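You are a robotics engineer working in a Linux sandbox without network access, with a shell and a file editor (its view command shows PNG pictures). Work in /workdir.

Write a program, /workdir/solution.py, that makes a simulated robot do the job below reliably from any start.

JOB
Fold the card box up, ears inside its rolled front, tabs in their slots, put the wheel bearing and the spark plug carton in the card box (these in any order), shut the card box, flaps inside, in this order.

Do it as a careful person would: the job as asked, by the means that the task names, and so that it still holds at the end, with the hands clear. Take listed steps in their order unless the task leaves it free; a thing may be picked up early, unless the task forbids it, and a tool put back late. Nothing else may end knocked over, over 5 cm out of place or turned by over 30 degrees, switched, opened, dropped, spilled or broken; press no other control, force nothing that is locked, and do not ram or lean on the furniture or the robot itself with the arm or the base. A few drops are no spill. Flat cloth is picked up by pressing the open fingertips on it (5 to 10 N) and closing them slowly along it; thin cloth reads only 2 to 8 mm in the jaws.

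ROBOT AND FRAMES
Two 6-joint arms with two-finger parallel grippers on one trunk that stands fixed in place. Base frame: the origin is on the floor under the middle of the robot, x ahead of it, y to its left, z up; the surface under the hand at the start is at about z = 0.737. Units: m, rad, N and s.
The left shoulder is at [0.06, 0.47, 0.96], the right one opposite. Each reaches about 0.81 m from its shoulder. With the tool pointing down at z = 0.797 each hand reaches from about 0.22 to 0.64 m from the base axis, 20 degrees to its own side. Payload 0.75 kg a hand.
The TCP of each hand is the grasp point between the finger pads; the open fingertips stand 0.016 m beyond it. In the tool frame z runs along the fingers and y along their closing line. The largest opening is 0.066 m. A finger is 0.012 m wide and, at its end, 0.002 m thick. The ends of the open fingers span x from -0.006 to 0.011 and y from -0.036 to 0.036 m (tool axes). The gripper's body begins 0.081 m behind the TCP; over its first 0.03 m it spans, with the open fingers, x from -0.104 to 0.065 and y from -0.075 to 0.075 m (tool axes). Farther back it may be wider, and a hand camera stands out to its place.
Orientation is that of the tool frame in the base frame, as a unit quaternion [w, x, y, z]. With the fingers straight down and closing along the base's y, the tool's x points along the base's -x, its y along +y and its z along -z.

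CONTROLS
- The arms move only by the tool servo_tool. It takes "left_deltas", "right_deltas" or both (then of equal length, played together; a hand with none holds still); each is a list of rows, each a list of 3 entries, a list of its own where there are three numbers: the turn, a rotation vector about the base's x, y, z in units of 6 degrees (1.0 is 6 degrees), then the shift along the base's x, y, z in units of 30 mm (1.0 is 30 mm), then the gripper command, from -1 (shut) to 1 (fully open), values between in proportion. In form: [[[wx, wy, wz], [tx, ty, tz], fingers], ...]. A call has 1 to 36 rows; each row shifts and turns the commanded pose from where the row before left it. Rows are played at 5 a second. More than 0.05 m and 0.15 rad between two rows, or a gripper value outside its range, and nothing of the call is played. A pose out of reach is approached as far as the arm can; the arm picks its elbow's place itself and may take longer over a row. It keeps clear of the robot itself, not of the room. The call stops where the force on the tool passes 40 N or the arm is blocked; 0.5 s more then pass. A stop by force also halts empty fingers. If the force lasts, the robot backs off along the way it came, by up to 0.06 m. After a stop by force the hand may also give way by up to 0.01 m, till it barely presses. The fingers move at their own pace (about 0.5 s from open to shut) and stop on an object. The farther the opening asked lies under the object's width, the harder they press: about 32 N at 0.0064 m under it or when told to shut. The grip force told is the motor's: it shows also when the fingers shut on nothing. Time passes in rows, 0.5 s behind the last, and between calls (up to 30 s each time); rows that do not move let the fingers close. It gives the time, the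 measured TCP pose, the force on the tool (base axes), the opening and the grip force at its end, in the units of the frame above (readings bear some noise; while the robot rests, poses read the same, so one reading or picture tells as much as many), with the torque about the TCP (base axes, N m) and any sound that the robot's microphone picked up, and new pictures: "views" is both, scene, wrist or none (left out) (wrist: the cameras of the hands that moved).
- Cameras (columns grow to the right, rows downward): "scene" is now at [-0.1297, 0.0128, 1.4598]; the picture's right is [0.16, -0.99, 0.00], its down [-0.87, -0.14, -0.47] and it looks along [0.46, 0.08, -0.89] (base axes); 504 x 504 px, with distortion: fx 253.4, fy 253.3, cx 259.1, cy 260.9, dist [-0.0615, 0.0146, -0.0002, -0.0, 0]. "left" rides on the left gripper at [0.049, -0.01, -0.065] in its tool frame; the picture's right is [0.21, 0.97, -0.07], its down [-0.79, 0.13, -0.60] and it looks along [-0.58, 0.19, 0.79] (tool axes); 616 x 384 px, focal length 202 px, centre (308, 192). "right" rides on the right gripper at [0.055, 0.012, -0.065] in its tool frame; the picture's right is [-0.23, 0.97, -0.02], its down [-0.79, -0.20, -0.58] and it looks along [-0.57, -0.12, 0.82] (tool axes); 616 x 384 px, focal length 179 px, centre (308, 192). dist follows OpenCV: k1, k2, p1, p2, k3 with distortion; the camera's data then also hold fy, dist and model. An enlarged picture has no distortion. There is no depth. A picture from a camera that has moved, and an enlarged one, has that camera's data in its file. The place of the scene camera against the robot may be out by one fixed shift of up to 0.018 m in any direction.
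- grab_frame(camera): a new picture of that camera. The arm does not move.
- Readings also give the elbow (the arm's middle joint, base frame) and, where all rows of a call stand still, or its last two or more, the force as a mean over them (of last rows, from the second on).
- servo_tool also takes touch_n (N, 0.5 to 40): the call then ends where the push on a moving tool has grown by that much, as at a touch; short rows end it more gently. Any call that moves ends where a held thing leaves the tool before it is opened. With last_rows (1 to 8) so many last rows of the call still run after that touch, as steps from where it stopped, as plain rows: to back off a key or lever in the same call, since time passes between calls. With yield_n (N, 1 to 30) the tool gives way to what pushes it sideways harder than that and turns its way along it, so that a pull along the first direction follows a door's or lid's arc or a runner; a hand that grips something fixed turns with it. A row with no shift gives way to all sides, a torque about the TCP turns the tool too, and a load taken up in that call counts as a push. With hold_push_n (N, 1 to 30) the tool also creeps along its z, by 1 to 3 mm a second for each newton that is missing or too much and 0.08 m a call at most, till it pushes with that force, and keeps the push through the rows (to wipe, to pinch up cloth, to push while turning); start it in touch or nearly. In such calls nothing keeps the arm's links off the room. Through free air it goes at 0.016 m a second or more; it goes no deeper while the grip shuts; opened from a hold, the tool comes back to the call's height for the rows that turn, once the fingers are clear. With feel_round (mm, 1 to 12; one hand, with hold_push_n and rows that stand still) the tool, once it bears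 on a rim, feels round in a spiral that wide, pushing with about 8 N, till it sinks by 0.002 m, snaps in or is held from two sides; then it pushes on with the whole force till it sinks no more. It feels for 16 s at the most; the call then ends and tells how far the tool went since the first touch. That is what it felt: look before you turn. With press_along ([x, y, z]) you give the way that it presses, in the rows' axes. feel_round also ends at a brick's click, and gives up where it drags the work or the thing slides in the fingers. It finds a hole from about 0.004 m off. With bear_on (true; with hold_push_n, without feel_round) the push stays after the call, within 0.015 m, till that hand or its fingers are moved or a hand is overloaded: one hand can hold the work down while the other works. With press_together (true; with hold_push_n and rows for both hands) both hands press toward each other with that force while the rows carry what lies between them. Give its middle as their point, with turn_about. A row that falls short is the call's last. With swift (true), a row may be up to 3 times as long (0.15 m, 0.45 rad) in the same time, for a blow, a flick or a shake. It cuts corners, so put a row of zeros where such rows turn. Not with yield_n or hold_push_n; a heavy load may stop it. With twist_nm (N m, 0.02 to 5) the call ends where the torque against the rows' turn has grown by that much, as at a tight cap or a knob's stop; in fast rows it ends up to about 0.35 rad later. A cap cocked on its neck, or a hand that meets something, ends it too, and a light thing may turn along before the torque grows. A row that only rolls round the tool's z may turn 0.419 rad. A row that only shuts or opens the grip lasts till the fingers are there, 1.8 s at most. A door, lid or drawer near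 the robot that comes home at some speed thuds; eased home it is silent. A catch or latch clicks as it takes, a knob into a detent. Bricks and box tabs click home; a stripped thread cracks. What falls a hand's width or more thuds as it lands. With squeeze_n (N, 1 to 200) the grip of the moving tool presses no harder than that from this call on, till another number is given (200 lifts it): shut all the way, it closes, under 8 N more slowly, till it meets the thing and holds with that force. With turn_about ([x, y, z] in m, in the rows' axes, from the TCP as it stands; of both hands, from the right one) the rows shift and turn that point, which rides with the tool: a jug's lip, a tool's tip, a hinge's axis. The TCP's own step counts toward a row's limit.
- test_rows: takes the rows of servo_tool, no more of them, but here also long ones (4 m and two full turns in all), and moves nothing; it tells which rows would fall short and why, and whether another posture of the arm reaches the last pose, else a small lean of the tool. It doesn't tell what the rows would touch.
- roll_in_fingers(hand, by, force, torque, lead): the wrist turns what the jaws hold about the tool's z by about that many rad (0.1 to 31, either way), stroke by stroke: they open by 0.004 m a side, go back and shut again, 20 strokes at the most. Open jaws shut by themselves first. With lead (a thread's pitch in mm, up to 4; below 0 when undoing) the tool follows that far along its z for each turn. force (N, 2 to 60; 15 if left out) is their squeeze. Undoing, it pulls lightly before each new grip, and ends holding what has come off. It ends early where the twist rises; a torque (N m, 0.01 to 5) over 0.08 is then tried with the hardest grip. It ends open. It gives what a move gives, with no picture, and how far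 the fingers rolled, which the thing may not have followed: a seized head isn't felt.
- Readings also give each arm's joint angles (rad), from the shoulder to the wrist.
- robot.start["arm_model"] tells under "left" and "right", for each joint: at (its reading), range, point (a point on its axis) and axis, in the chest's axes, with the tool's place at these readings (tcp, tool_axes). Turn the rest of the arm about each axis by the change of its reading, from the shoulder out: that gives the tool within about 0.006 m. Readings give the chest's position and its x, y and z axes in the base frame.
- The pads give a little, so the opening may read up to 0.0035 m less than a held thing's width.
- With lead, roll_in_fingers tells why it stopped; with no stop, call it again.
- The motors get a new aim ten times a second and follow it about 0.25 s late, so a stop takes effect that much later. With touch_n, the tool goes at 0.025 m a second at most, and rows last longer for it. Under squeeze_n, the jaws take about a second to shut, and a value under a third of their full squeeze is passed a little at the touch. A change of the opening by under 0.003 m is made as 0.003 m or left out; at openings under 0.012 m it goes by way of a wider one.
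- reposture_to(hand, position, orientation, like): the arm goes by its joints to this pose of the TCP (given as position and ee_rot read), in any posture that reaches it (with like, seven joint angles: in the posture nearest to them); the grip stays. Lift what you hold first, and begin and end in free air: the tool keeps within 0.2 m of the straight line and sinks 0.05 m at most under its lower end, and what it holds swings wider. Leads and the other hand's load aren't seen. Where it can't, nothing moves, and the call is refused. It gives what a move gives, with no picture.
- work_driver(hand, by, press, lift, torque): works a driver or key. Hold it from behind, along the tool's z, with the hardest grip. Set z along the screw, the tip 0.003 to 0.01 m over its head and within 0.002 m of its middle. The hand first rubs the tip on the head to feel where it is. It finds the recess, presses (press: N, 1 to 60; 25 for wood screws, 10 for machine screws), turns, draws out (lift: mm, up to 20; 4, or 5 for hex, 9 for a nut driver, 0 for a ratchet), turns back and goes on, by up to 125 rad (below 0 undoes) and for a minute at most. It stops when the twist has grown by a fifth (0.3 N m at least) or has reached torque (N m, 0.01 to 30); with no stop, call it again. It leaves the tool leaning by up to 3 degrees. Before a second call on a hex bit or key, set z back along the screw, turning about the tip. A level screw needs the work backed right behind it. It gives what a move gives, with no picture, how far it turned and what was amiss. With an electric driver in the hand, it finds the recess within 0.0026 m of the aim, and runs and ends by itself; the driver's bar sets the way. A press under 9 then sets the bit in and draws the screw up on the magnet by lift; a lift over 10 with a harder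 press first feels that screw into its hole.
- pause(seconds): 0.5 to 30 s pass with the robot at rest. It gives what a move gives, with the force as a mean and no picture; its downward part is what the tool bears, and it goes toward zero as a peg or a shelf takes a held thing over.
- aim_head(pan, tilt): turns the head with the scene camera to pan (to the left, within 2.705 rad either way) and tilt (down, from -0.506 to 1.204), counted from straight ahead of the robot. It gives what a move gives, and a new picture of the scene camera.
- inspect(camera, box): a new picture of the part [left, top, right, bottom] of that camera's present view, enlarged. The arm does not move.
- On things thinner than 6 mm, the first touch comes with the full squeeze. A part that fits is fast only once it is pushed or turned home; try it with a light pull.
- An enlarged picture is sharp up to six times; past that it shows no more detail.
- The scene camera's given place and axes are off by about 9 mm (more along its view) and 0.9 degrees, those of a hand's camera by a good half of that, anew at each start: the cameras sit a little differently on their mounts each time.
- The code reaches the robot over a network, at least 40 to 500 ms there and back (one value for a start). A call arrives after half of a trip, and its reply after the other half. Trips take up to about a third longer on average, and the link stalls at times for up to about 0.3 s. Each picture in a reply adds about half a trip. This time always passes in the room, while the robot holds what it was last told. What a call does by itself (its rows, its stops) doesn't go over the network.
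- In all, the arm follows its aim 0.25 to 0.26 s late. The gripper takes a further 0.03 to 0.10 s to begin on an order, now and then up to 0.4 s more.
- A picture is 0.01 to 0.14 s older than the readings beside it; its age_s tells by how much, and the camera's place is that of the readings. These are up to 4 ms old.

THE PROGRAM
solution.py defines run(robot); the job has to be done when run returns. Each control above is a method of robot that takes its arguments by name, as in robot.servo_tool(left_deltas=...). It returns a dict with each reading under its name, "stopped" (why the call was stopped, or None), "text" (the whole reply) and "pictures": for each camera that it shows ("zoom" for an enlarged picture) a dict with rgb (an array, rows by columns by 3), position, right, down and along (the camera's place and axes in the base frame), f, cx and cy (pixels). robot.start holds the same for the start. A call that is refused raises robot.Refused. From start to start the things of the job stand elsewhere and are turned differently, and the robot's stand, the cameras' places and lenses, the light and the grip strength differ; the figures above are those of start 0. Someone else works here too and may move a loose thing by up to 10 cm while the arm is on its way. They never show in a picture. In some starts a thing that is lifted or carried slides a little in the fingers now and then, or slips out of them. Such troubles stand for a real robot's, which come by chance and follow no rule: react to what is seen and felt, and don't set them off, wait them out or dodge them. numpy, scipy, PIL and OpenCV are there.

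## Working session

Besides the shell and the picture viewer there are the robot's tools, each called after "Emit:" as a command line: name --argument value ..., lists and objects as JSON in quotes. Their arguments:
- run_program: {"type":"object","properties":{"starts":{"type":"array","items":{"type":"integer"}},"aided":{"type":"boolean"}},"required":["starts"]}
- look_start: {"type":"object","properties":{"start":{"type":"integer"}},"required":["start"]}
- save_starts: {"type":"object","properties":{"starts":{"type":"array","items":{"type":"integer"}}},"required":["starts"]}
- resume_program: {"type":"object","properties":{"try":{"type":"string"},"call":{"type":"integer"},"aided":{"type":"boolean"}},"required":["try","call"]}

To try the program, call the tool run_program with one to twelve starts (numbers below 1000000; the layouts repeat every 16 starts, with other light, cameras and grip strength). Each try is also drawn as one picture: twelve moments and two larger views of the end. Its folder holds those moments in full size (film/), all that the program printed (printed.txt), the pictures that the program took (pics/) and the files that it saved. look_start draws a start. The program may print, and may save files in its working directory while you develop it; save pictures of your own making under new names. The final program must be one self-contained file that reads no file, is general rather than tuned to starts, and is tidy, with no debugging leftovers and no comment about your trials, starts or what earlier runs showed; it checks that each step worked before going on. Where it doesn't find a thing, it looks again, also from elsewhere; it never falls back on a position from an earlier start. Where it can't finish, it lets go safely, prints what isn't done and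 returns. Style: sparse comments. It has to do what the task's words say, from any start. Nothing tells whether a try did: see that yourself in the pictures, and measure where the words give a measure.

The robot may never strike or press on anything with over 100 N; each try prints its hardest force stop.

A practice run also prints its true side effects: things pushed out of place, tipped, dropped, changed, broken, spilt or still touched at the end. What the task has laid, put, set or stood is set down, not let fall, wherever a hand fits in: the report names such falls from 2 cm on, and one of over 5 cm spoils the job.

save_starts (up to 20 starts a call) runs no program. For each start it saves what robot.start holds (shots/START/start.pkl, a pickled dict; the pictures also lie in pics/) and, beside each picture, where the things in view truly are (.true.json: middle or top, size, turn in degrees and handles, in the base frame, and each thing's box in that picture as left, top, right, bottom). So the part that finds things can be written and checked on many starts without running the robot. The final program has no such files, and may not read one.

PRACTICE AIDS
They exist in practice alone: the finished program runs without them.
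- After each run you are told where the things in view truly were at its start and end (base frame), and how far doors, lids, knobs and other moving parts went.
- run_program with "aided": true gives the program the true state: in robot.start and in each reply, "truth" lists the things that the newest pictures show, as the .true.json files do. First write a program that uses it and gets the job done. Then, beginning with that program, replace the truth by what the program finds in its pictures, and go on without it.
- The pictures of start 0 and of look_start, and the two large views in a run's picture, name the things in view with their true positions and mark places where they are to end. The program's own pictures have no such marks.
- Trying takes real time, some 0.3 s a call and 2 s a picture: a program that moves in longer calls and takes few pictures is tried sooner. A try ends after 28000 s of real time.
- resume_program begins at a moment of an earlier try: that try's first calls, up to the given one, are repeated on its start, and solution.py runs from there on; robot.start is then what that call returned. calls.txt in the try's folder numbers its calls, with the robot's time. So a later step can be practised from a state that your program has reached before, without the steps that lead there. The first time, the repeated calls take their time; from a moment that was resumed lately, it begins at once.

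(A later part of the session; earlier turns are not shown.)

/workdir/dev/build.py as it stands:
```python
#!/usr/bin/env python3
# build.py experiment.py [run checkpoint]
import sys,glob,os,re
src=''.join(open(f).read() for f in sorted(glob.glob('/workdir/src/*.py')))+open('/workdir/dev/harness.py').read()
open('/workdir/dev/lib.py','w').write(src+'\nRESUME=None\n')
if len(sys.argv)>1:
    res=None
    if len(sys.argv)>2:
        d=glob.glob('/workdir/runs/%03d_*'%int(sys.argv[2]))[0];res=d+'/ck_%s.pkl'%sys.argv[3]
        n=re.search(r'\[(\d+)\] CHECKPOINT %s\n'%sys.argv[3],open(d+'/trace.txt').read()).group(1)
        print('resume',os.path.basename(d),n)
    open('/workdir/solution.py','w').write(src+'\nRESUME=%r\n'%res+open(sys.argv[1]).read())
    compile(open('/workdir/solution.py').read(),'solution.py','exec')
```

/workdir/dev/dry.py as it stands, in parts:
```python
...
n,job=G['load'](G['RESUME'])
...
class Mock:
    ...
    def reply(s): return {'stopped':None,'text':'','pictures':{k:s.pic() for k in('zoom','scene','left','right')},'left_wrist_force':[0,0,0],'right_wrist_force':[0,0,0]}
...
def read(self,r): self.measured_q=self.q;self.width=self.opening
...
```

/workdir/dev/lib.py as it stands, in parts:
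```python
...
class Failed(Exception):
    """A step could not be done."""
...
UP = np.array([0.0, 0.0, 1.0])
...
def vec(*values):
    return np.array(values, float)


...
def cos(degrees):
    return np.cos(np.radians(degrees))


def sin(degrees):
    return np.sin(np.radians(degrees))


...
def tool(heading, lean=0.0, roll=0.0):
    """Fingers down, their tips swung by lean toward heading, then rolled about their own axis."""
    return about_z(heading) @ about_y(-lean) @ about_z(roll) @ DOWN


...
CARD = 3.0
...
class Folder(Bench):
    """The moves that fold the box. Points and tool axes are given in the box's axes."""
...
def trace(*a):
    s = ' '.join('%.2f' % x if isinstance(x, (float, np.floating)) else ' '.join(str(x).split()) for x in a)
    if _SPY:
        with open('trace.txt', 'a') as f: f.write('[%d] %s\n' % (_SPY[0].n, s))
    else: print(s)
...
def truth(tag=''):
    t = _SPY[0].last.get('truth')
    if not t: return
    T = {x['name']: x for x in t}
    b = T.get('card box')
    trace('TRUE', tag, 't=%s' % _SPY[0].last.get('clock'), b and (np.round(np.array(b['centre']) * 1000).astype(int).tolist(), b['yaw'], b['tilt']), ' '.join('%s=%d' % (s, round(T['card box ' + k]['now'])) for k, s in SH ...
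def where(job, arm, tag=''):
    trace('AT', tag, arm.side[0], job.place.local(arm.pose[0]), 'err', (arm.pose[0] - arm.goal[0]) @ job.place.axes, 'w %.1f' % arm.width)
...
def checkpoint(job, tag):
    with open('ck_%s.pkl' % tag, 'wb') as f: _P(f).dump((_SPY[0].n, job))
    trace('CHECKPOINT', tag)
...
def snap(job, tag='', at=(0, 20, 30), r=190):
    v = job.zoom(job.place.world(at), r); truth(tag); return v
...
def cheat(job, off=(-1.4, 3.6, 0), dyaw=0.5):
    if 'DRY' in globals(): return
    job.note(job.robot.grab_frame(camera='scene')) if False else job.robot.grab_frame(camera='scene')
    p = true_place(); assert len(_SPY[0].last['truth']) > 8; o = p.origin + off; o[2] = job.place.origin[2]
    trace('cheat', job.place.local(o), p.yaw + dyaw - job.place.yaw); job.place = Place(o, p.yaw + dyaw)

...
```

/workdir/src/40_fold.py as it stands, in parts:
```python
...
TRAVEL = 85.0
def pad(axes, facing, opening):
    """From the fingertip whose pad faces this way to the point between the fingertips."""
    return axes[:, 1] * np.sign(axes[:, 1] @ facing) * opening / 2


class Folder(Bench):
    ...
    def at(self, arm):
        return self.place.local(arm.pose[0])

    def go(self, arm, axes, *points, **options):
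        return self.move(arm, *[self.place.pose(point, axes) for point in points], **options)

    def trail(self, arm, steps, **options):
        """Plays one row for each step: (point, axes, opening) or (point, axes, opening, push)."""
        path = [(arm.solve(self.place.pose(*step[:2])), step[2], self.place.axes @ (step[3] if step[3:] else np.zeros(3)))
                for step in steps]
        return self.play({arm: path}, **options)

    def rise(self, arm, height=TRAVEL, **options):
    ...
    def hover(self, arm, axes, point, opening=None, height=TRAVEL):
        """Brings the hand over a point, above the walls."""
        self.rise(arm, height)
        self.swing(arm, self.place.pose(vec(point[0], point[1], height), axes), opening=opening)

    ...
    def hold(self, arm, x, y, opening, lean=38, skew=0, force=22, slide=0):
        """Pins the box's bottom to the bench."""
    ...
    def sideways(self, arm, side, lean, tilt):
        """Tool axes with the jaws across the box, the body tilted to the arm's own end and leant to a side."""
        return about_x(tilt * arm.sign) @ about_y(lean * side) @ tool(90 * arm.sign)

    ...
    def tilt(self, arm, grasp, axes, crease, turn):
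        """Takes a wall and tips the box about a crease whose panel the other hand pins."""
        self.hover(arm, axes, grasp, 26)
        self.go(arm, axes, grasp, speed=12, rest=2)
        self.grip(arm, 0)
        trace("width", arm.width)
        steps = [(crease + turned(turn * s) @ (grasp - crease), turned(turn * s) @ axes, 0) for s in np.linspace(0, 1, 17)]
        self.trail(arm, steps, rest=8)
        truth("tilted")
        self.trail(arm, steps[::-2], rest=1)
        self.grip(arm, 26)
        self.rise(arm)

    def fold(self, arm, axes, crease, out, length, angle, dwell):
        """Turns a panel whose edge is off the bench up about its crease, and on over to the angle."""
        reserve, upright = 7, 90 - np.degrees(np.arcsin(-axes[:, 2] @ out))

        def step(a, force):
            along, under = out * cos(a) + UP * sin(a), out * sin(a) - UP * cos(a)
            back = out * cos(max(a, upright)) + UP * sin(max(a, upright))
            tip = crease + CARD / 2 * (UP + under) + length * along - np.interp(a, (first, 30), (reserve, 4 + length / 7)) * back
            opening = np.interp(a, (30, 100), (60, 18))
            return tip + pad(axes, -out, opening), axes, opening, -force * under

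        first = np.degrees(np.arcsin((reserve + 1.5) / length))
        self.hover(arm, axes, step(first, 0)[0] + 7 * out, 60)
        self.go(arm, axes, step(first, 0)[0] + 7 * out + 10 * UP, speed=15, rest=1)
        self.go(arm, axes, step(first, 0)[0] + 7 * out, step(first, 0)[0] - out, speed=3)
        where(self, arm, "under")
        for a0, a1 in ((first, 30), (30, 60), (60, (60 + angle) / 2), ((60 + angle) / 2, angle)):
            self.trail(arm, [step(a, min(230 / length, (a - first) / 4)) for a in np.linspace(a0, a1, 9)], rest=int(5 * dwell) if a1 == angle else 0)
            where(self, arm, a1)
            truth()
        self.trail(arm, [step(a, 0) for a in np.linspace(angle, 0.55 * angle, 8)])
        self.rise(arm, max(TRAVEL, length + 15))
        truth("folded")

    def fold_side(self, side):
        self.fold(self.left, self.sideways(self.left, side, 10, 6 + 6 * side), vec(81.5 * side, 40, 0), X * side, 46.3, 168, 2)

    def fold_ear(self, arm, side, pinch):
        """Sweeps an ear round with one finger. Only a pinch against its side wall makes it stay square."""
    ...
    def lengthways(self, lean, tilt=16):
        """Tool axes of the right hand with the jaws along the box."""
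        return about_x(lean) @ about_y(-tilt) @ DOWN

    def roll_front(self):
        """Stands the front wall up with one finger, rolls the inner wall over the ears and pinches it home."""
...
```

Emit:
resume_program --try "022_start12" --call 97 --aided true

```text
start 12: the program ran to its end; ended at 380 s after 82 calls; force stops 0; side effects: parts box is still touched; picture: runs/028_start12/film.png
truly, at the start (base frame, m): card box middle [0.394, 0.09, 0.749], turned -7.0 degrees; wheel bearing middle [0.288, -0.126, 0.756], turned -68.0 degrees; card box inside top [0.395, 0.092, 0.751], turned -7.0 degrees; spark plug carton middle [0.56, -0.132, 0.758], turned -9.0 degrees; card box left side middle [0.29, 0.104, 0.749], turned to -0.0 degrees (shut 90.0, open 0.0); card box left back ear middle [0.302, 0.198, 0.749], turned to 0.0 degrees (shut 90.0, open 0.0); card box back wall middle [0.407, 0.185, 0.749], turned to -0.0 degrees (shut 90.0, open 0.0); card box left front ear middle [0.277, 0.007, 0.749], turned to -0.0 degrees (shut 90.0, open 0.0); card box front wall middle [0.382, -0.005, 0.749], turned to -0.0 degrees (shut 90.0, open 0.0); card box wall top middle [0.379, -0.032, 0.749], turned to -0.0 degrees (shut 90.0, open 0.0); card box inner wall middle [0.375, -0.059, 0.749], turned to 0.0 degrees (shut 90.0, open 0.0); card box right side middle [0.499, 0.076, 0.749], turned to -0.0 degrees (shut 90.0, open 0.0); card box left lid wing middle [0.324, 0.29, 0.749], turned to 0.0 degrees (shut 90.0, open 0.0); card box lid middle [0.418, 0.275, 0.749], turned to -0.0 degrees (shut 90.0, open 0.0); card box right back ear middle [0.511, 0.171, 0.749], turned to 0.0 degrees (shut 90.0, open 0.0); card box right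 front ear middle [0.487, -0.02, 0.749], turned to -0.0 degrees (shut 90.0, open 0.0)
truly, at the end (base frame, m): card box middle [0.375, 0.077, 0.749], turned -6.0 degrees; wheel bearing middle [0.288, -0.126, 0.756], turned -68.0 degrees; card box inside top [0.375, 0.079, 0.751], turned -6.0 degrees; spark plug carton middle [0.56, -0.132, 0.758], turned -9.0 degrees; card box back wall middle [0.386, 0.172, 0.749], turned to 0.0 degrees (shut 90.0, open 0.0); card box right back ear middle [0.476, 0.161, 0.772], turned to -11.2 degrees (shut 90.0, open 0.0); card box right side middle [0.461, 0.068, 0.773], turned to 78.4 degrees (shut 90.0, open 0.0); card box left front ear middle [0.308, -0.001, 0.774], turned to 55.4 degrees (shut 90.0, open 0.0); card box right front ear middle [0.429, -0.014, 0.778], turned to 54.2 degrees (shut 90.0, open 0.0); card box front wall middle [0.365, -0.018, 0.749], turned to -0.0 degrees (shut 90.0, open 0.0); card box wall top middle [0.362, -0.045, 0.75], turned to 5.7 degrees (shut 90.0, open 0.0); card box left side middle [0.293, 0.086, 0.774], turned to 87.9 degrees (shut 90.0, open 0.0); card box inner wall middle [0.359, -0.072, 0.753], turned to 0.5 degrees (shut 90.0, open 0.0); card box left back ear middle [0.289, 0.178, 0.773], turned to -31.8 degrees (shut 90.0, open 0.0); card box lid middle [0.395, 0.262, 0.749], turned to -0.0 degrees (shut 90.0, open 0.0); card box right lid wing middle [0.49, 0.255, 0.75], turned to 1.3 degrees (shut 90.0, open 0.0)
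truly, parts that move: card box left side turns from 90 (shut) to 0 (open) degrees: -0 at the start, -0 to 89.3 on the way, 87.9 at the end; card box left back ear turns from 90 (shut) to 0 (open) degrees: 0 at the start, -38.4 to 0 on the way, -31.8 at the end; card box back wall turns from 90 (shut) to 0 (open) degrees: -0 at the start, -1 to 0.1 on the way, 0 at the end; card box left front ear turns from 90 (shut) to 0 (open) degrees: -0 at the start, -38.3 to 110 on the way, 55.4 at the end; card box front wall turns from 90 (shut) to 0 (open) degrees: -0 at the start, -3 to 5.8 on the way, -0 at the end; card box wall top turns from 90 (shut) to 0 (open) degrees: -0 at the start, -0.1 to 18.5 on the way, 5.7 at the end; card box inner wall turns from 90 (shut) to 0 (open) degrees: 0 at the start, -1.5 to 13.7 on the way, 0.5 at the end; card box right side turns from 90 (shut) to 0 (open) degrees: -0 at the start, -0 to 81.5 on the way, 78.4 at the end
```

```bash
cd /workdir && ./t | sed 's/nBE=-38 fBE=-11//' && ./sh 6 3 0.7
```

```text
/workdir/runs/028_start12 04_13:42
[105] AT hold l [38. 47.4 6. ] err [ 3. -2.6 2. ] w 59.3
[106] cheat [-1. -1.1 0. ] -0.46
[110] ear in 55.5 ([382, 76, 749], -7.0, 0) nS=88 fS=78 nFE=-38 fFE=109 
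[112] ear ([382, 76, 749], -7.0, 0) nS=88 fS=78 nFE=-38 fFE=55 
[119] AT hold l [-32.4 47.4 6.5] err [ 2.6 -2.6 2.5] w 59.7
[120] cheat [-1.9 0.9 0. ] 0.17
[124] ear in 56.2 ([380, 77, 749], -7.0, 0) nS=84 fS=78 nFE=110 fFE=55 
[126] ear ([380, 77, 749], -7.0, 0) nS=83 fS=78 nFE=56 fFE=55 
[127] CHECKPOINT ears
[134] AT hold r [ 3.1 -137.4 4.8] err [ 3.1 -0.4 0.8] w 0.0
[135] cheat [-1.8 0.9 0. ] 0.07
[138] width 1.90
[139] tilted ([374, 57, 820], -6.0, 38) nS=89 fS=78 nFE=56 fFE=54 nBE=-35 fBE=-11 FW=6 WT=18 IW=14
[143]  ([376, 79, 752], -6.0, 0) fS=78 nFE=56 fFE=54 nBE=-32 fBE=-11 FW=-3 WT=3
[150] AT hold l [25.9 42.2 6.1] err [ 0.9 -2.8 2.1] w 50.2
[151] cheat [-3.3 -1.5 0. ] 0.43
[151]  t=None ([375, 77, 749], -6.0, 0) nS=88 fS=78 nFE=56 fFE=54 nBE=-32 fBE=-11 WT=4
[151] CHECKPOINT fwbroke
[154] AT under r [ 1.8 -140.7 8.7] err [ 1.8 -3.2 -0.8] w 60.4
[155] AT 30 r [ 3. -118.9 46.3] err [3. 4.6 6.7] w 59.7
[155]  ([375, 77, 749], -6.0, 0) nS=88 fS=78 nFE=56 fFE=54 nBE=-32 fBE=-11 WT=6
[156] AT 60 r [ 1.3 -93.5 79.1] err [1.3 3.3 5.4] w 41.8
[156]  ([375, 77, 749], -6.0, 0) nS=88 fS=78 nFE=56 fFE=54 nBE=-32 fBE=-11 WT=6
[157] AT 75.00 r [ 0.2 -74.8 87.3] err [0.2 3. 4.6] w 32.7
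[157]  ([375, 77, 749], -6.0, 0) nS=88 fS=78 nFE=56 fFE=54 nBE=-32 fBE=-11 WT=6
[158] AT 90 r [ -0.4 -60.1 86.9] err [-0.4 1.3 2.3] w 23.9
[158]  ([375, 77, 749], -6.0, 0) nS=88 fS=78 nFE=56 fFE=54 nBE=-32 fBE=-11 WT=6
[160] folded ([375, 77, 749], -6.0, 0) nS=88 fS=78 nFE=55 fFE=54 nBE=-32 fBE=-11 WT=6
[161] cheat [-0.1 -0. 0. ] 0.16
[161] CHECKPOINT fwup
[164] AT  r [ 2.5 -104.1 73. ] err [ 2.5 -0.3 0.2] w 52.8
[165]  t=None ([375, 77, 749], -6.0, 0) nS=88 fS=78 nFE=55 fFE=54 nBE=-32 fBE=-11 WT=6
[166] AT  r [ -0.8 -71.1 64.7] err [-0.8 1.5 -1.2] w 55.9
[167]  t=None ([375, 77, 749], -6.0, 0) nS=88 fS=78 nFE=55 fFE=54 nBE=-32 fBE=-11 WT=6
[168] AT  r [ 0. -58.6 40.4] err [ 0. -3.8 -7. ] w 46.7
[169]  t=None ([375, 77, 749], -6.0, 0) nS=88 fS=78 nFE=55 fFE=54 nBE=-32 fBE=-11 WT=6
[170] AT  r [ 0.1 -58.7 29.1] err [ 0.1 -3.9 -7.3] w 40.7
[171]  t=None ([375, 77, 749], -6.0, 0) nS=88 fS=78 nFE=55 fFE=54 nBE=-32 fBE=-11 WT=6
[172] AT  r [ -1. -61.7 16.1] err [-1. -1.6 -6.3] w 30.8
[173]  t=None ([375, 77, 749], -6.0, 0) nS=88 fS=78 nFE=55 fFE=54 nBE=-32 fBE=-11 WT=6
[174] AT  r [ 0.7 -68. 15.8] err [0.7 1.8 0.4] w 11.8
[175]  t=None ([375, 77, 749], -6.0, 0) nS=88 fS=78 nFE=55 fFE=54 nBE=-32 fBE=-11 WT=6
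[176] pinch 0.0 ([375, 77, 749], -6.0, 0) nS=88 fS=78 nFE=55 fFE=54 nBE=-32 fBE=-11 WT=6
[179] rolled ([375, 77, 749], -6.0, 0) nS=88 fS=78 nFE=55 fFE=54 nBE=-32 fBE=-11 WT=6
[179] CHECKPOINT rolled
[179] end ([375, 77, 749], -6.0, 0) nS=88 fS=78 nFE=55 fFE=54 nBE=-32 fBE=-11 WT=6
```

```bash
cd /workdir && python3 - <<'E'
s=open('/workdir/src/40_fold.py').read()
a=s.index('    def fold(self'); b=s.index('    def fold_side')
s=s[:a]+'''    def land(self, arm, axes, point, opening):
        """Sets a fingertip on the bench and returns by how much it reads too high."""
        self.hover(arm, axes, point, opening)
        self.go(arm, axes, point + 9 * UP, speed=15, rest=1)
        self.go(arm, axes, point - 4 * UP, speed=3, rest=1)
        trace("landed", self.at(arm) - point)
        return (self.at(arm)[2] - point[2]) * UP

    def fold(self, arm, axes, crease, out, length, angle, dwell):
        """Turns a panel whose edge is off the bench up about its crease, and on over to the angle."""
        upright, first = 90 - np.degrees(np.arcsin(-axes[:, 2] @ out)), np.degrees(np.arcsin(7 / length))

        def step(a, force):
            along, under = out * cos(a) + UP * sin(a), out * sin(a) - UP * cos(a)
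            back = out * cos(max(a, upright)) + UP * sin(max(a, upright))
            tip = crease + CARD / 2 * (UP + under) + length * along - np.interp(a, (first, 30), (6.5, 4 + length / 7)) * back
            opening = np.interp(a, (30, 100), (60, 18))
            return tip + pad(axes, -out, opening), axes, opening, -force * under

        crease = crease + self.land(arm, axes, step(first, 0)[0] + 8 * out - 0.6 * UP, 60)
        self.go(arm, axes, step(first, 0)[0] + 8 * out + UP, step(first, 0)[0] - 2 * out, speed=2)
        where(self, arm, "under")
        for a0, a1 in ((first, 15), (15, 30), (30, 60), (60, (60 + angle) / 2), ((60 + angle) / 2, angle)):
            self.trail(arm, [step(a, min(230 / length, (a - first) / 4)) for a in np.linspace(a0, a1, 7)], rest=int(5 * dwell) if a1 == angle else 0)
            where(self, arm, a1)
            truth()
        self.trail(arm, [step(a, 0) for a in np.linspace(angle, 0.55 * angle, 8)])
        self.rise(arm, max(TRAVEL, length + 15))
        truth("folded")

'''+s[b:]
s=s.replace("steps[::-2], rest=1","steps[::-1], rest=1")
open('/workdir/src/40_fold.py','w').write(s)
E
cat > exp/e8.py <<'E'
def main(robot, job):
    L,R=job.arms
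    job.hover(L,tool(-90,25),(0,130))
    job.hold(R,0,-135,0);cheat(job)
    job.tilt(L,vec(-84,35,26),job.sideways(L,1,0,38),vec(0,-115,1.5),52*X)
    job.hover(L,tool(-90,25),(0,130));truth()
    job.hover(R,tool(90,25),(0,-150))
    job.hold(L,25,45,50,force=26);cheat(job);truth()
    checkpoint(job,'fwbroke')
    job.fold(R,job.lengthways(20,0),vec(0,-71.5,0),-Y,98,90,0)
    cheat(job)
    checkpoint(job,'fwup')
    job.roll_front()
    checkpoint(job,'rolled')
E
python3 dev/build.py exp/e8.py 28 ears && python3 dev/dry.py
```

```text
resume 028_start12 127
dry done, 97 s
```

Emit:
resume_program --try "028_start12" --call 127 --aided true

```text
start 12: the program ran to its end; ended at 385 s after 54 calls; force stops 0; side effects: parts box is still touched; picture: runs/029_start12/film.png
truly, at the start (base frame, m): card box middle [0.394, 0.09, 0.749], turned -7.0 degrees; wheel bearing middle [0.288, -0.126, 0.756], turned -68.0 degrees; card box inside top [0.395, 0.092, 0.751], turned -7.0 degrees; spark plug carton middle [0.56, -0.132, 0.758], turned -9.0 degrees; card box left side middle [0.29, 0.104, 0.749], turned to -0.0 degrees (shut 90.0, open 0.0); card box left back ear middle [0.302, 0.198, 0.749], turned to 0.0 degrees (shut 90.0, open 0.0); card box back wall middle [0.407, 0.185, 0.749], turned to -0.0 degrees (shut 90.0, open 0.0); card box left front ear middle [0.277, 0.007, 0.749], turned to -0.0 degrees (shut 90.0, open 0.0); card box front wall middle [0.382, -0.005, 0.749], turned to -0.0 degrees (shut 90.0, open 0.0); card box wall top middle [0.379, -0.032, 0.749], turned to -0.0 degrees (shut 90.0, open 0.0); card box inner wall middle [0.375, -0.059, 0.749], turned to 0.0 degrees (shut 90.0, open 0.0); card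 box right side middle [0.499, 0.076, 0.749], turned to -0.0 degrees (shut 90.0, open 0.0); card box left lid wing middle [0.324, 0.29, 0.749], turned to 0.0 degrees (shut 90.0, open 0.0); card box lid middle [0.418, 0.275, 0.749], turned to -0.0 degrees (shut 90.0, open 0.0); card box right back ear middle [0.511, 0.171, 0.749], turned to 0.0 degrees (shut 90.0, open 0.0); card box right front ear middle [0.487, -0.02, 0.749], turned to -0.0 degrees (shut 90.0, open 0.0)
truly, at the end (base frame, m): card box middle [0.375, 0.077, 0.749], turned -6.0 degrees; wheel bearing middle [0.288, -0.126, 0.756], turned -68.0 degrees; card box inside top [0.376, 0.079, 0.751], turned -6.0 degrees; spark plug carton middle [0.56, -0.132, 0.758], turned -9.0 degrees; card box back wall middle [0.386, 0.172, 0.749], turned to 0.0 degrees (shut 90.0, open 0.0); card box right back ear middle [0.477, 0.161, 0.772], turned to -11.2 degrees (shut 90.0, open 0.0); card box right side middle [0.461, 0.067, 0.773], turned to 78.1 degrees (shut 90.0, open 0.0); card box left front ear middle [0.305, 0.0, 0.777], turned to 55.6 degrees (shut 90.0, open 0.0); card box right front ear middle [0.429, -0.015, 0.778], turned to 54.2 degrees (shut 90.0, open 0.0); card box front wall middle [0.365, -0.018, 0.75], turned to 2.6 degrees (shut 90.0, open 0.0); card box wall top middle [0.362, -0.045, 0.753], turned to 24.6 degrees (shut 90.0, open 0.0); card box inner wall middle [0.359, -0.069, 0.765], turned to -0.9 degrees (shut 90.0, open 0.0); card box left side middle [0.29, 0.087, 0.773], turned to 80.0 degrees (shut 90.0, open 0.0); card box left back ear middle [0.288, 0.179, 0.771], turned to -29.5 degrees (shut 90.0, open 0.0); card box lid middle [0.396, 0.262, 0.749], turned to -0.0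 degrees (shut 90.0, open 0.0); card box right lid wing middle [0.491, 0.254, 0.75], turned to 1.3 degrees (shut 90.0, open 0.0)
truly, parts that move: card box left side turns from 90 (shut) to 0 (open) degrees: -0 at the start, -0 to 89.4 on the way, 80 at the end; card box left back ear turns from 90 (shut) to 0 (open) degrees: 0 at the start, -38.4 to 0 on the way, -29.5 at the end; card box back wall turns from 90 (shut) to 0 (open) degrees: -0 at the start, -1.1 to 0.1 on the way, 0 at the end; card box left front ear turns from 90 (shut) to 0 (open) degrees: -0 at the start, -38.3 to 110 on the way, 55.6 at the end; card box front wall turns from 90 (shut) to 0 (open) degrees: -0 at the start, -1.7 to 12.1 on the way, 2.6 at the end; card box wall top turns from 90 (shut) to 0 (open) degrees: -0 at the start, -0.1 to 33.2 on the way, 24.6 at the end; card box inner wall turns from 90 (shut) to 0 (open) degrees: 0 at the start, -0.9 to 14.1 on the way, -0.9 at the end; card box right side turns from 90 (shut) to 0 (open) degrees: -0 at the start, -0 to 81.5 on the way, 78.1 at the end
```

```bash
cd /workdir && ./t | sed 's/nBE=-3. fBE=-11//' && ./sh 6 3 0.7
```

```text
/workdir/runs/029_start12 04_13:45
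[134] AT hold r [ 2.6 -135. 5.3] err [2.6 0. 1.3] w 0.0
[135] cheat [-1.9 1.2 0. ] 0.03
[138] width 1.90
[139] tilted ([371, 35, 843], -6.0, 53) nS=89 fS=78 nFE=56 fFE=54  FW=5 WT=33 IW=14
[143]  ([376, 79, 751], -6.0, 0) fS=78 nFE=55 fFE=54 
[150] AT hold l [27.1 43. 6.2] err [ 2.1 -2. 2.2] w 49.8
[151] cheat [-2.4 -1.7 0. ] 0.64
[151]  t=None ([376, 77, 749], -6.0, 0) nS=88 fS=78 nFE=55 fFE=54  WT=8
[151] CHECKPOINT fwbroke
[154] landed [ 2. 0.2 -1.7]
[155] AT under r [ 2. -140. 9.5] err [ 2. -3.1 0.1] w 60.4
[156] AT 15 r [ 3.1 -135.5 24. ] err [ 3.1 -1. 0.7] w 60.4
[156]  ([376, 77, 749], -6.0, 0) nS=88 fS=78 nFE=55 fFE=54  FW=3 WT=18 IW=4
[157] AT 30 r [ 3.5 -122.7 43.1] err [3.5 0.1 2.3] w 60.0
[157]  ([376, 77, 749], -6.0, 0) nS=84 fS=78 nFE=56 fFE=54  FW=12 WT=25 IW=7
[158] AT 60 r [ 1. -93.9 77.5] err [1. 2. 3.4] w 41.4
[158]  ([376, 77, 749], -6.0, 0) nS=80 fS=78 nFE=56 fFE=54  FW=3 WT=25
[159] AT 75.00 r [ 1. -75.7 86.8] err [1. 2.4 4.4] w 34.6
[159]  ([376, 77, 749], -6.0, 0) nS=80 fS=78 nFE=56 fFE=54  FW=3 WT=25
[160] AT 90 r [ 0.7 -59.8 86.5] err [0.7 1.9 2.6] w 25.5
[160]  ([376, 77, 749], -6.0, 0) nS=80 fS=78 nFE=56 fFE=54  FW=3 WT=25
[162] folded ([376, 77, 749], -6.0, 0) nS=80 fS=78 nFE=56 fFE=54  FW=3 WT=25
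[163] cheat [0. 0. 0.] 0.00
[163] CHECKPOINT fwup
[166] AT  r [ 1.1 -104.6 73.2] err [ 1.1 -0.9 0.4] w 52.4
[167]  t=None ([376, 77, 749], -6.0, 0) nS=80 fS=78 nFE=56 fFE=54  FW=3 WT=25
[168] AT  r [ -0.8 -70.5 64.2] err [-0.8 2. -1.6] w 55.5
[169]  t=None ([376, 77, 749], -6.0, 0) nS=80 fS=78 nFE=56 fFE=54  FW=3 WT=25
[170] AT  r [ 0.1 -59. 39.7] err [ 0.1 -4.3 -7.7] w 46.4
[171]  t=None ([376, 77, 749], -6.0, 0) nS=80 fS=78 nFE=56 fFE=54  FW=3 WT=25
[172] AT  r [ -0.5 -59.6 26. ] err [ -0.5 -4.8 -10.4] w 40.7
[173]  t=None ([376, 77, 749], -6.0, 0) nS=80 fS=78 nFE=56 fFE=54  FW=3 WT=25
[174] AT  r [ -0.8 -61.8 17.2] err [-0.8 -1.7 -5.2] w 30.4
[175]  t=None ([376, 77, 749], -6.0, 0) nS=80 fS=78 nFE=56 fFE=54  FW=3 WT=25
[176] AT  r [ 1.1 -67.9 16.1] err [1.1 1.8 0.7] w 11.4
[177]  t=None ([376, 77, 749], -6.0, 0) nS=80 fS=78 nFE=56 fFE=54  FW=3 WT=25
[178] pinch 0.0 ([376, 77, 749], -6.0, 0) nS=80 fS=78 nFE=56 fFE=54  FW=3 WT=25
[181] rolled ([375, 77, 749], -6.0, 0) nS=80 fS=78 nFE=56 fFE=54  FW=3 WT=25
[181] CHECKPOINT rolled
[181] end ([375, 77, 749], -6.0, 0) nS=80 fS=78 nFE=56 fFE=54  FW=3 WT=25
```

```bash
cd /workdir && cat > exp/e9.py <<'E'
def fine(job):
    t=Folder.trail
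    def trail(self,arm,steps,**o):
        for i in range(1,len(steps),2):
            t(self,arm,steps[i:i+2]);truth('%s F%s'%(self.at(arm).round(),np.round(self.reply[arm.side+'_wrist_force'])))
        snap(self,'',(0,-90,20),120)
        fine.n+=1
        if fine.n==3: raise Failed('enough')
    fine.n=0
    Folder.trail=trail
def main(robot, job):
    L,R=job.arms
    fine(job)
    job.fold(R,job.lengthways(20,0),vec(0,-71.5,0),-Y,98,90,0)
E
python3 dev/build.py exp/e9.py 29 fwbroke
```

```text
resume 029_start12 151
```

Emit:
resume_program --try "029_start12" --call 151 --aided true

```text
start 12: the program ran to its end; ended at 351 s after 16 calls; force stops 0; side effects: parts box is still touched; picture: runs/030_start12/film.png
truly, at the start (base frame, m): card box middle [0.394, 0.09, 0.749], turned -7.0 degrees; wheel bearing middle [0.288, -0.126, 0.756], turned -68.0 degrees; card box inside top [0.395, 0.092, 0.751], turned -7.0 degrees; spark plug carton middle [0.56, -0.132, 0.758], turned -9.0 degrees; card box left side middle [0.29, 0.104, 0.749], turned to -0.0 degrees (shut 90.0, open 0.0); card box left back ear middle [0.302, 0.198, 0.749], turned to 0.0 degrees (shut 90.0, open 0.0); card box back wall middle [0.407, 0.185, 0.749], turned to -0.0 degrees (shut 90.0, open 0.0); card box left front ear middle [0.277, 0.007, 0.749], turned to -0.0 degrees (shut 90.0, open 0.0); card box front wall middle [0.382, -0.005, 0.749], turned to -0.0 degrees (shut 90.0, open 0.0); card box wall top middle [0.379, -0.032, 0.749], turned to -0.0 degrees (shut 90.0, open 0.0); card box inner wall middle [0.375, -0.059, 0.749], turned to 0.0 degrees (shut 90.0, open 0.0); card box right side middle [0.499, 0.076, 0.749], turned to -0.0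 degrees (shut 90.0, open 0.0); card box left lid wing middle [0.324, 0.29, 0.749], turned to 0.0 degrees (shut 90.0, open 0.0); card box lid middle [0.418, 0.275, 0.749], turned to -0.0 degrees (shut 90.0, open 0.0); card box right back ear middle [0.511, 0.171, 0.749], turned to 0.0 degrees (shut 90.0, open 0.0); card box right front ear middle [0.487, -0.02, 0.749], turned to -0.0 degrees (shut 90.0, open 0.0)
truly, at the end (base frame, m): card box middle [0.376, 0.077, 0.749], turned -6.0 degrees; wheel bearing middle [0.288, -0.126, 0.756], turned -68.0 degrees; card box inside top [0.376, 0.079, 0.751], turned -6.0 degrees; spark plug carton middle [0.56, -0.132, 0.758], turned -9.0 degrees; card box back wall middle [0.386, 0.172, 0.749], turned to 0.0 degrees (shut 90.0, open 0.0); card box right back ear middle [0.477, 0.161, 0.772], turned to -11.2 degrees (shut 90.0, open 0.0); card box right side middle [0.462, 0.067, 0.773], turned to 78.0 degrees (shut 90.0, open 0.0); card box right front ear middle [0.429, -0.015, 0.778], turned to 54.3 degrees (shut 90.0, open 0.0); card box inner wall middle [0.359, -0.069, 0.767], turned to -0.9 degrees (shut 90.0, open 0.0); card box wall top middle [0.362, -0.045, 0.754], turned to 24.5 degrees (shut 90.0, open 0.0); card box front wall middle [0.365, -0.018, 0.751], turned to 3.8 degrees (shut 90.0, open 0.0); card box left front ear middle [0.305, 0.0, 0.777], turned to 55.6 degrees (shut 90.0, open 0.0); card box left side middle [0.29, 0.087, 0.773], turned to 80.0 degrees (shut 90.0, open 0.0); card box left back ear middle [0.288, 0.179, 0.771], turned to -29.5 degrees (shut 90.0, open 0.0); card box lid middle [0.396, 0.262, 0.749], turned to -0.0 degrees (shut 90.0, open 0.0); card box right lid wing middle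 [0.491, 0.254, 0.75], turned to 1.4 degrees (shut 90.0, open 0.0)
truly, parts that move: card box left side turns from 90 (shut) to 0 (open) degrees: -0 at the start, -0 to 89.4 on the way, 80 at the end; card box left back ear turns from 90 (shut) to 0 (open) degrees: 0 at the start, -38.3 to 0 on the way, -29.5 at the end; card box back wall turns from 90 (shut) to 0 (open) degrees: -0 at the start, -1.1 to 0.1 on the way, 0 at the end; card box left front ear turns from 90 (shut) to 0 (open) degrees: -0 at the start, -0 to 57.1 on the way, 55.6 at the end; card box front wall turns from 90 (shut) to 0 (open) degrees: -0 at the start, -1.7 to 19.5 on the way, 3.8 at the end; card box wall top turns from 90 (shut) to 0 (open) degrees: -0 at the start, -0.1 to 41.8 on the way, 24.5 at the end; card box inner wall turns from 90 (shut) to 0 (open) degrees: 0 at the start, -0.9 to 14.1 on the way, -0.9 at the end; card box right side turns from 90 (shut) to 0 (open) degrees: -0 at the start, -0 to 78.4 on the way, 78 at the end
```

```bash
cd /workdir && ./t | sed 's/nBE=-[23]. fBE=-11//' | grep -v EXC && ./sh 3 3 0.8
```

```text
/workdir/runs/030_start12 04_13:47
[154] landed [ 2.4 -0.3 -1.6]
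[155] AT under r [ 2.1 -140. 9.5] err [ 2.1 -3.1 -0. ] w 60.0
[156] [ 2. -139. 14.] F[-1. -4. -7.] ([376, 77, 749], -6.0, 0) nS=88 fS=78 nFE=55 fFE=54  WT=12
[157] [ 2. -138. 19.] F[-2. -5. -8.] ([376, 77, 749], -6.0, 0) nS=88 fS=78 nFE=55 fFE=54  WT=15 IW=2
[158] [ 2. -135. 26.] F[-2. -6. -7.] ([376, 77, 749], -6.0, 0) nS=88 fS=78 nFE=55 fFE=54  FW=3 WT=18 IW=4
[159]  t=None ([376, 77, 749], -6.0, 0) nS=88 fS=78 nFE=55 fFE=54  FW=3 WT=18 IW=4
[159] AT 15 r [ 2.4 -135.5 25.6] err [ 2.4 -1. 2.2] w 60.4
[159]  t=None ([376, 77, 749], -6.0, 0) nS=88 fS=78 nFE=55 fFE=54  FW=3 WT=18 IW=4
[160] [ 3. -132. 32.] F[-2. -5. -7.] ([376, 77, 749], -6.0, 0) nS=88 fS=78 nFE=55 fFE=54  FW=5 WT=22 IW=5
[161] [ 3. -126. 38.] F[ 2. 0. -7.] ([376, 77, 749], -6.0, 0) nS=86 fS=78 nFE=55 fFE=54  FW=9 WT=24 IW=7
[162] [ 3. -123. 43.] F[-1. -4. -8.] ([376, 77, 749], -6.0, 0) nS=84 fS=78 nFE=55 fFE=54  FW=12 WT=25 IW=7
[163]  t=None ([376, 77, 749], -6.0, 0) nS=84 fS=78 nFE=55 fFE=54  FW=12 WT=25 IW=7
[163] AT 30 r [ 3.3 -122.7 42.9] err [3.3 0. 2. ] w 60.0
[163]  t=None ([376, 77, 749], -6.0, 0) nS=84 fS=78 nFE=55 fFE=54  FW=12 WT=25 IW=7
[164] [ 3. -116. 55.] F[-0. -2. -9.] ([376, 77, 749], -6.0, 0) nS=80 fS=78 nFE=57 fFE=54  FW=19 WT=29 IW=9
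[165] [ 2. -108. 66.] F[ -9. -14. -2.] ([376, 77, 749], -6.0, 0) nS=80 fS=78 nFE=57 fFE=54  FW=20 WT=42 IW=12
[166] [ 1. -93. 79.] F[-10. -11. 1.] ([376, 77, 749], -6.0, 0) nS=80 fS=78 nFE=56 fFE=54  FW=4 WT=24
[167]  t=None ([376, 77, 749], -6.0, 0) nS=80 fS=78 nFE=56 fFE=54  FW=4 WT=24
[167] end t=None ([376, 77, 749], -6.0, 0) nS=80 fS=78 nFE=56 fFE=54  FW=4 WT=24
```

```bash
cd /workdir && python3 - <<'E'
s=open('/workdir/src/40_fold.py').read()
s=s.replace("length, angle, dwell):","length, gap, angle, dwell):").replace("np.arcsin(7 / length)","np.arcsin(gap / length)")
s=s.replace("(6.5, 4 + length / 7)","(gap - 0.5, gap + 3)")
s=s.replace("46.3, 168, 2)","46.3, 7, 146, 8)")
s=s.replace("((first, 15), (15, 30), (30, 60), (60, (60 + angle) / 2), ((60 + angle) / 2, angle))","((first, 30), (30, 80), (80, angle))").replace("np.linspace(a0, a1, 7)","np.linspace(a0, a1, 13)")
s=s.replace("""        self.trail(arm, steps[::-1], rest=1)
""","""        self.trail(arm, steps[:7:-1])
        self.rise(self.left if arm is self.right else self.right, 40)
        self.trail(arm, steps[7::-1], rest=1)
""")
open('/workdir/src/40_fold.py','w').write(s)
E
cat > exp/e8.py <<'E'
def main(robot, job):
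    L,R=job.arms
    job.hover(L,tool(-90),(0,140))
    job.hold(R,-30,-50,40)
    job.fold_side(1);cheat(job)
    job.hold(R,-95,-20,0)
    job.tilt(L,vec(84,30,24),job.sideways(L,1,0,15),vec(-81.5,0,1.5),-32*Y)
    job.hover(L,tool(-90),(0,140))
    job.hold(R,30,-50,40);cheat(job);truth()
    job.fold_side(-1);cheat(job)
    checkpoint(job,'side2')
    job.hover(L,tool(-90,25),(0,130))
    job.hover(R,tool(90,25),(0,-130))
    for side in (1,-1):
        job.hold(L,35*side,50,60,slide=15*side);cheat(job)
        job.fold_ear(R,side,False)
        job.hover(R,tool(90,25),(0,-130))
    checkpoint(job,'ears')
    job.hover(L,tool(-90,25),(0,130))
    job.hold(R,0,-135,0);cheat(job)
    job.tilt(L,vec(-84,35,26),job.sideways(L,1,0,38),vec(0,-115,1.5),52*X)
    job.hover(L,tool(-90,25),(0,130));truth()
    job.hover(R,tool(90,25),(0,-150))
    job.hold(L,25,45,50,force=26);cheat(job);truth()
    checkpoint(job,'fwbroke')
    job.fold(R,job.lengthways(20,0),vec(0,-71.5,0),-Y,96,12,88,0)
    cheat(job)
    checkpoint(job,'fwup')
    job.roll_front()
    checkpoint(job,'rolled')
E
python3 dev/build.py exp/e8.py 22 pried && python3 dev/dry.py
```

```text
resume 022_start12 49
dry done, 272 s
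```

Emit:
resume_program --try "022_start12" --call 49 --aided true

```text
start 12: the program ran to its end; ended at 405 s after 134 calls; force stops 0; side effects: parts box is still touched; parts box inner is still touched; picture: runs/031_start12/film.png
truly, at the start (base frame, m): card box middle [0.394, 0.09, 0.749], turned -7.0 degrees; wheel bearing middle [0.288, -0.126, 0.756], turned -68.0 degrees; card box inside top [0.395, 0.092, 0.751], turned -7.0 degrees; spark plug carton middle [0.56, -0.132, 0.758], turned -9.0 degrees; card box left side middle [0.29, 0.104, 0.749], turned to -0.0 degrees (shut 90.0, open 0.0); card box left back ear middle [0.302, 0.198, 0.749], turned to 0.0 degrees (shut 90.0, open 0.0); card box back wall middle [0.407, 0.185, 0.749], turned to -0.0 degrees (shut 90.0, open 0.0); card box left front ear middle [0.277, 0.007, 0.749], turned to -0.0 degrees (shut 90.0, open 0.0); card box front wall middle [0.382, -0.005, 0.749], turned to -0.0 degrees (shut 90.0, open 0.0); card box wall top middle [0.379, -0.032, 0.749], turned to -0.0 degrees (shut 90.0, open 0.0); card box inner wall middle [0.375, -0.059, 0.749], turned to 0.0 degrees (shut 90.0, open 0.0); card box right side middle [0.499, 0.076, 0.749], turned to -0.0 degrees (shut 90.0, open 0.0); card box left lid wing middle [0.324, 0.29, 0.749], turned to 0.0 degrees (shut 90.0, open 0.0); card box lid middle [0.418, 0.275, 0.749], turned to -0.0 degrees (shut 90.0, open 0.0); card box right back ear middle [0.511, 0.171, 0.749], turned to 0.0 degrees (shut 90.0, open 0.0); card box right front ear middle [0.487, -0.02, 0.749], turned to -0.0 degrees (shut 90.0, open 0.0)
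truly, at the end (base frame, m): card box middle [0.379, 0.073, 0.749], turned -8.0 degrees; wheel bearing middle [0.288, -0.126, 0.756], turned -68.0 degrees; card box inside top [0.379, 0.075, 0.751], turned -8.0 degrees; spark plug carton middle [0.56, -0.132, 0.758], turned -9.0 degrees; card box inner wall middle [0.37, 0.007, 0.819], turned to 14.2 degrees (shut 90.0, open 0.0); card box back wall middle [0.392, 0.168, 0.749], turned to 0.0 degrees (shut 90.0, open 0.0); card box wall top middle [0.367, -0.01, 0.798], turned to 45.9 degrees (shut 90.0, open 0.0); card box right back ear middle [0.475, 0.156, 0.773], turned to -1.4 degrees (shut 90.0, open 0.0); card box right side middle [0.462, 0.062, 0.773], turned to 84.5 degrees (shut 90.0, open 0.0); card box front wall middle [0.368, -0.005, 0.772], turned to 72.2 degrees (shut 90.0, open 0.0); card box left front ear middle [0.315, 0.012, 0.776], turned to 86.7 degrees (shut 90.0, open 0.0); card box left back ear middle [0.308, 0.179, 0.773], turned to -1.4 degrees (shut 90.0, open 0.0); card box left side middle [0.295, 0.085, 0.773], turned to 84.0 degrees (shut 90.0, open 0.0); card box lid middle [0.404, 0.258, 0.749], turned to -0.0 degrees (shut 90.0, open 0.0); card box right lid wing middle [0.499, 0.248, 0.75], turned to 1.3 degrees (shut 90.0, open 0.0); card box left lid wing middle [0.31, 0.274, 0.75], turned to 1.4 degrees (shut 90.0, open 0.0)
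truly, parts that move: card box left side turns from 90 (shut) to 0 (open) degrees: -0 at the start, -0 to 140.5 on the way, 84 at the end; card box left back ear turns from 90 (shut) to 0 (open) degrees: 0 at the start, -12.6 to 0.2 on the way, -1.4 at the end; card box back wall turns from 90 (shut) to 0 (open) degrees: -0 at the start, -1.1 to 8.2 on the way, 0 at the end; card box left front ear turns from 90 (shut) to 0 (open) degrees: -0 at the start, -12.6 to 126.9 on the way, 86.7 at the end; card box front wall turns from 90 (shut) to 0 (open) degrees: -0 at the start, -0.6 to 97.6 on the way, 72.2 at the end; card box wall top turns from 90 (shut) to 0 (open) degrees: -0 at the start, -0.1 to 74.1 on the way, 45.9 at the end; card box inner wall turns from 90 (shut) to 0 (open) degrees: 0 at the start, 0 to 28.1 on the way, 14.2 at the end; card box right side turns from 90 (shut) to 0 (open) degrees: -0 at the start, -0 to 141.5 on the way, 84.5 at the end
```

```bash
cd /workdir && ./t | grep -v -e cheat -e 'AT hold' && ./sh 6 3 0.7
```

```text
/workdir/runs/031_start12 04_13:53
[57] landed [ 0.2 -0.8 0.7]
[58] AT under l [97.6 41.2 8.7] err [2.8 0.2 2.2] w 60.4
[59] AT 30 l [94.1 41.1 21.9] err [3. 0. 2.6] w 60.8
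[59]  ([387, 83, 749], -7.0, 0) fS=25
[60] AT 80 l [74.3 40. 42.5] err [-0.2 -0.5 2.2] w 30.4
[60]  ([386, 83, 749], -6.0, 0) fS=79
[62] AT 146 l [41.6 39.4 28. ] err [-1.7 -1. 2.7] w 18.2
[62]  ([386, 83, 749], -6.0, 0) fS=142 fFE=-14
[64] folded ([386, 83, 749], -6.0, 0) fS=84
[74] width 3.00
[75] tilted ([372, 80, 791], -7.0, 31) nS=31 fS=90 FW=2 BW=2 LID=11 nW=10
[88]  t=None ([386, 79, 749], -7.0, 0) nS=14 fS=84
[91] landed [-0.8 -0.3 0.7]
[92] AT under l [-95.5 37.5 6.6] err [-0.7 -2.5 0.2] w 60.0
[93] AT 30 l [-92.8 37.1 20.1] err [-1.7 -2.9 0.8] w 60.8
[93]  ([386, 78, 749], -7.0, 0) nS=26 fS=84
[94] AT 80 l [-72.7 36.4 42.3] err [ 1.8 -3.6 2.1] w 30.8
[94]  ([387, 78, 749], -7.0, 0) nS=79 fS=84
[96] AT 146 l [-42.4 37.3 27.5] err [ 1. -2.7 2.3] w 18.2
[96]  ([387, 78, 749], -7.0, 0) nS=140 fS=84 nFE=-13 nBE=-13
[98] folded ([387, 78, 749], -7.0, 0) nS=83 fS=84
[99] CHECKPOINT side2
[112] ear in 56.2 ([387, 76, 749], -7.0, 0) nS=83 fS=78 fFE=109 fBE=-3
[114] ear ([387, 76, 749], -7.0, 0) nS=83 fS=78 fFE=55 fBE=-3
[126] ear in 54.7 ([387, 76, 749], -7.0, 0) nS=78 fS=77 nFE=109 fFE=55 nBE=-3
[128] ear ([387, 76, 749], -7.0, 0) nS=78 fS=77 nFE=55 fFE=55 nBE=-3
[129] CHECKPOINT ears
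[140] width 1.90
[141] tilted ([378, 35, 843], -6.0, 52) nS=89 fS=77 nFE=55 fFE=54 FW=5 WT=33 IW=14
[148]  ([378, 74, 749], -8.0, 0) fS=77 nFE=55 fFE=54 WT=15
[155]  t=None ([379, 73, 749], -8.0, 0) nS=83 fS=77 nFE=55 fFE=54 WT=15
[155] CHECKPOINT fwbroke
[158] landed [ 1.5 -0.2 -2. ]
[159] AT under r [ 1.9 -134. 10.6] err [ 1.9 -1.2 1.1] w 60.0
[160] AT 30 r [ 1.9 -121.2 44.4] err [1.9 0.9 2.1] w 60.0
[160]  ([379, 73, 749], -8.0, 0) nS=83 fS=77 nFE=55 fFE=54 FW=13 WT=26 IW=7
[161] AT 80 r [ 2.3 -72.6 87.5] err [2.3 0.4 3.4] w 30.0
[161]  ([379, 73, 749], -8.0, 0) nS=67 fS=67 nFE=77 fFE=77 FW=63 WT=30 IW=9
[162] AT 88 r [ 2.3 -63.6 88.9] err [2.3 0.3 4.2] w 24.3
[162]  ([379, 73, 749], -8.0, 0) nS=67 fS=67 nFE=81 fFE=81 FW=72 WT=28 IW=8
[164] folded ([379, 73, 749], -8.0, 0) nS=67 fS=67 nFE=58 fFE=59 FW=36 WT=15
[165] CHECKPOINT fwup
[168] AT  r [ 3.2 -105.8 75.4] err [ 3.2 -2.1 2.6] w 52.1
[169]  t=None ([379, 73, 749], -8.0, 0) nS=66 fS=66 nFE=80 fFE=80 FW=70 WT=24 IW=5
[170] AT  r [ 1.6 -71.4 68.1] err [1.6 1.1 2.3] w 56.2
[171]  t=None ([379, 73, 749], -8.0, 0) nS=68 fS=68 nFE=100 fFE=100 FW=91 WT=28 IW=8
[172] AT  r [ 2.2 -54.8 55. ] err [2.2 0. 7.6] w 48.6
[173]  t=None ([379, 73, 749], -8.0, 0) nS=74 fS=74 nFE=122 fFE=122 FW=98 WT=45 IW=21
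[174] AT  r [ 2.7 -52.2 59. ] err [ 2.7 2.6 22.6] w 42.9
[175]  t=None ([379, 74, 749], -8.0, 0) nS=76 fS=76 nFE=125 fFE=126 FW=97 WT=47 IW=26
[176] AT  r [ 2.6 -46.3 56.8] err [ 2.6 13.8 34.4] w 31.2
[177]  t=None ([379, 74, 749], -8.0, 0) nS=77 fS=76 nFE=127 fFE=128 FW=96 WT=48 IW=28
[178] AT  r [ 2.6 -51.5 55. ] err [ 2.6 18.3 39.6] w 12.5
[179]  t=None ([379, 74, 749], -8.0, 0) nS=80 fS=80 nFE=120 fFE=121 FW=89 WT=60 IW=26
[180] pinch 0.0 ([379, 74, 749], -8.0, 0) nS=81 fS=80 nFE=113 fFE=114 FW=83 WT=65 IW=26
[183] rolled ([379, 73, 749], -8.0, 0) nS=84 fS=85 nFE=87 fFE=87 FW=72 WT=46 IW=14
[183] CHECKPOINT rolled
[183] end ([379, 73, 749], -8.0, 0) nS=84 fS=85 nFE=87 fFE=87 FW=72 WT=46 IW=14
```

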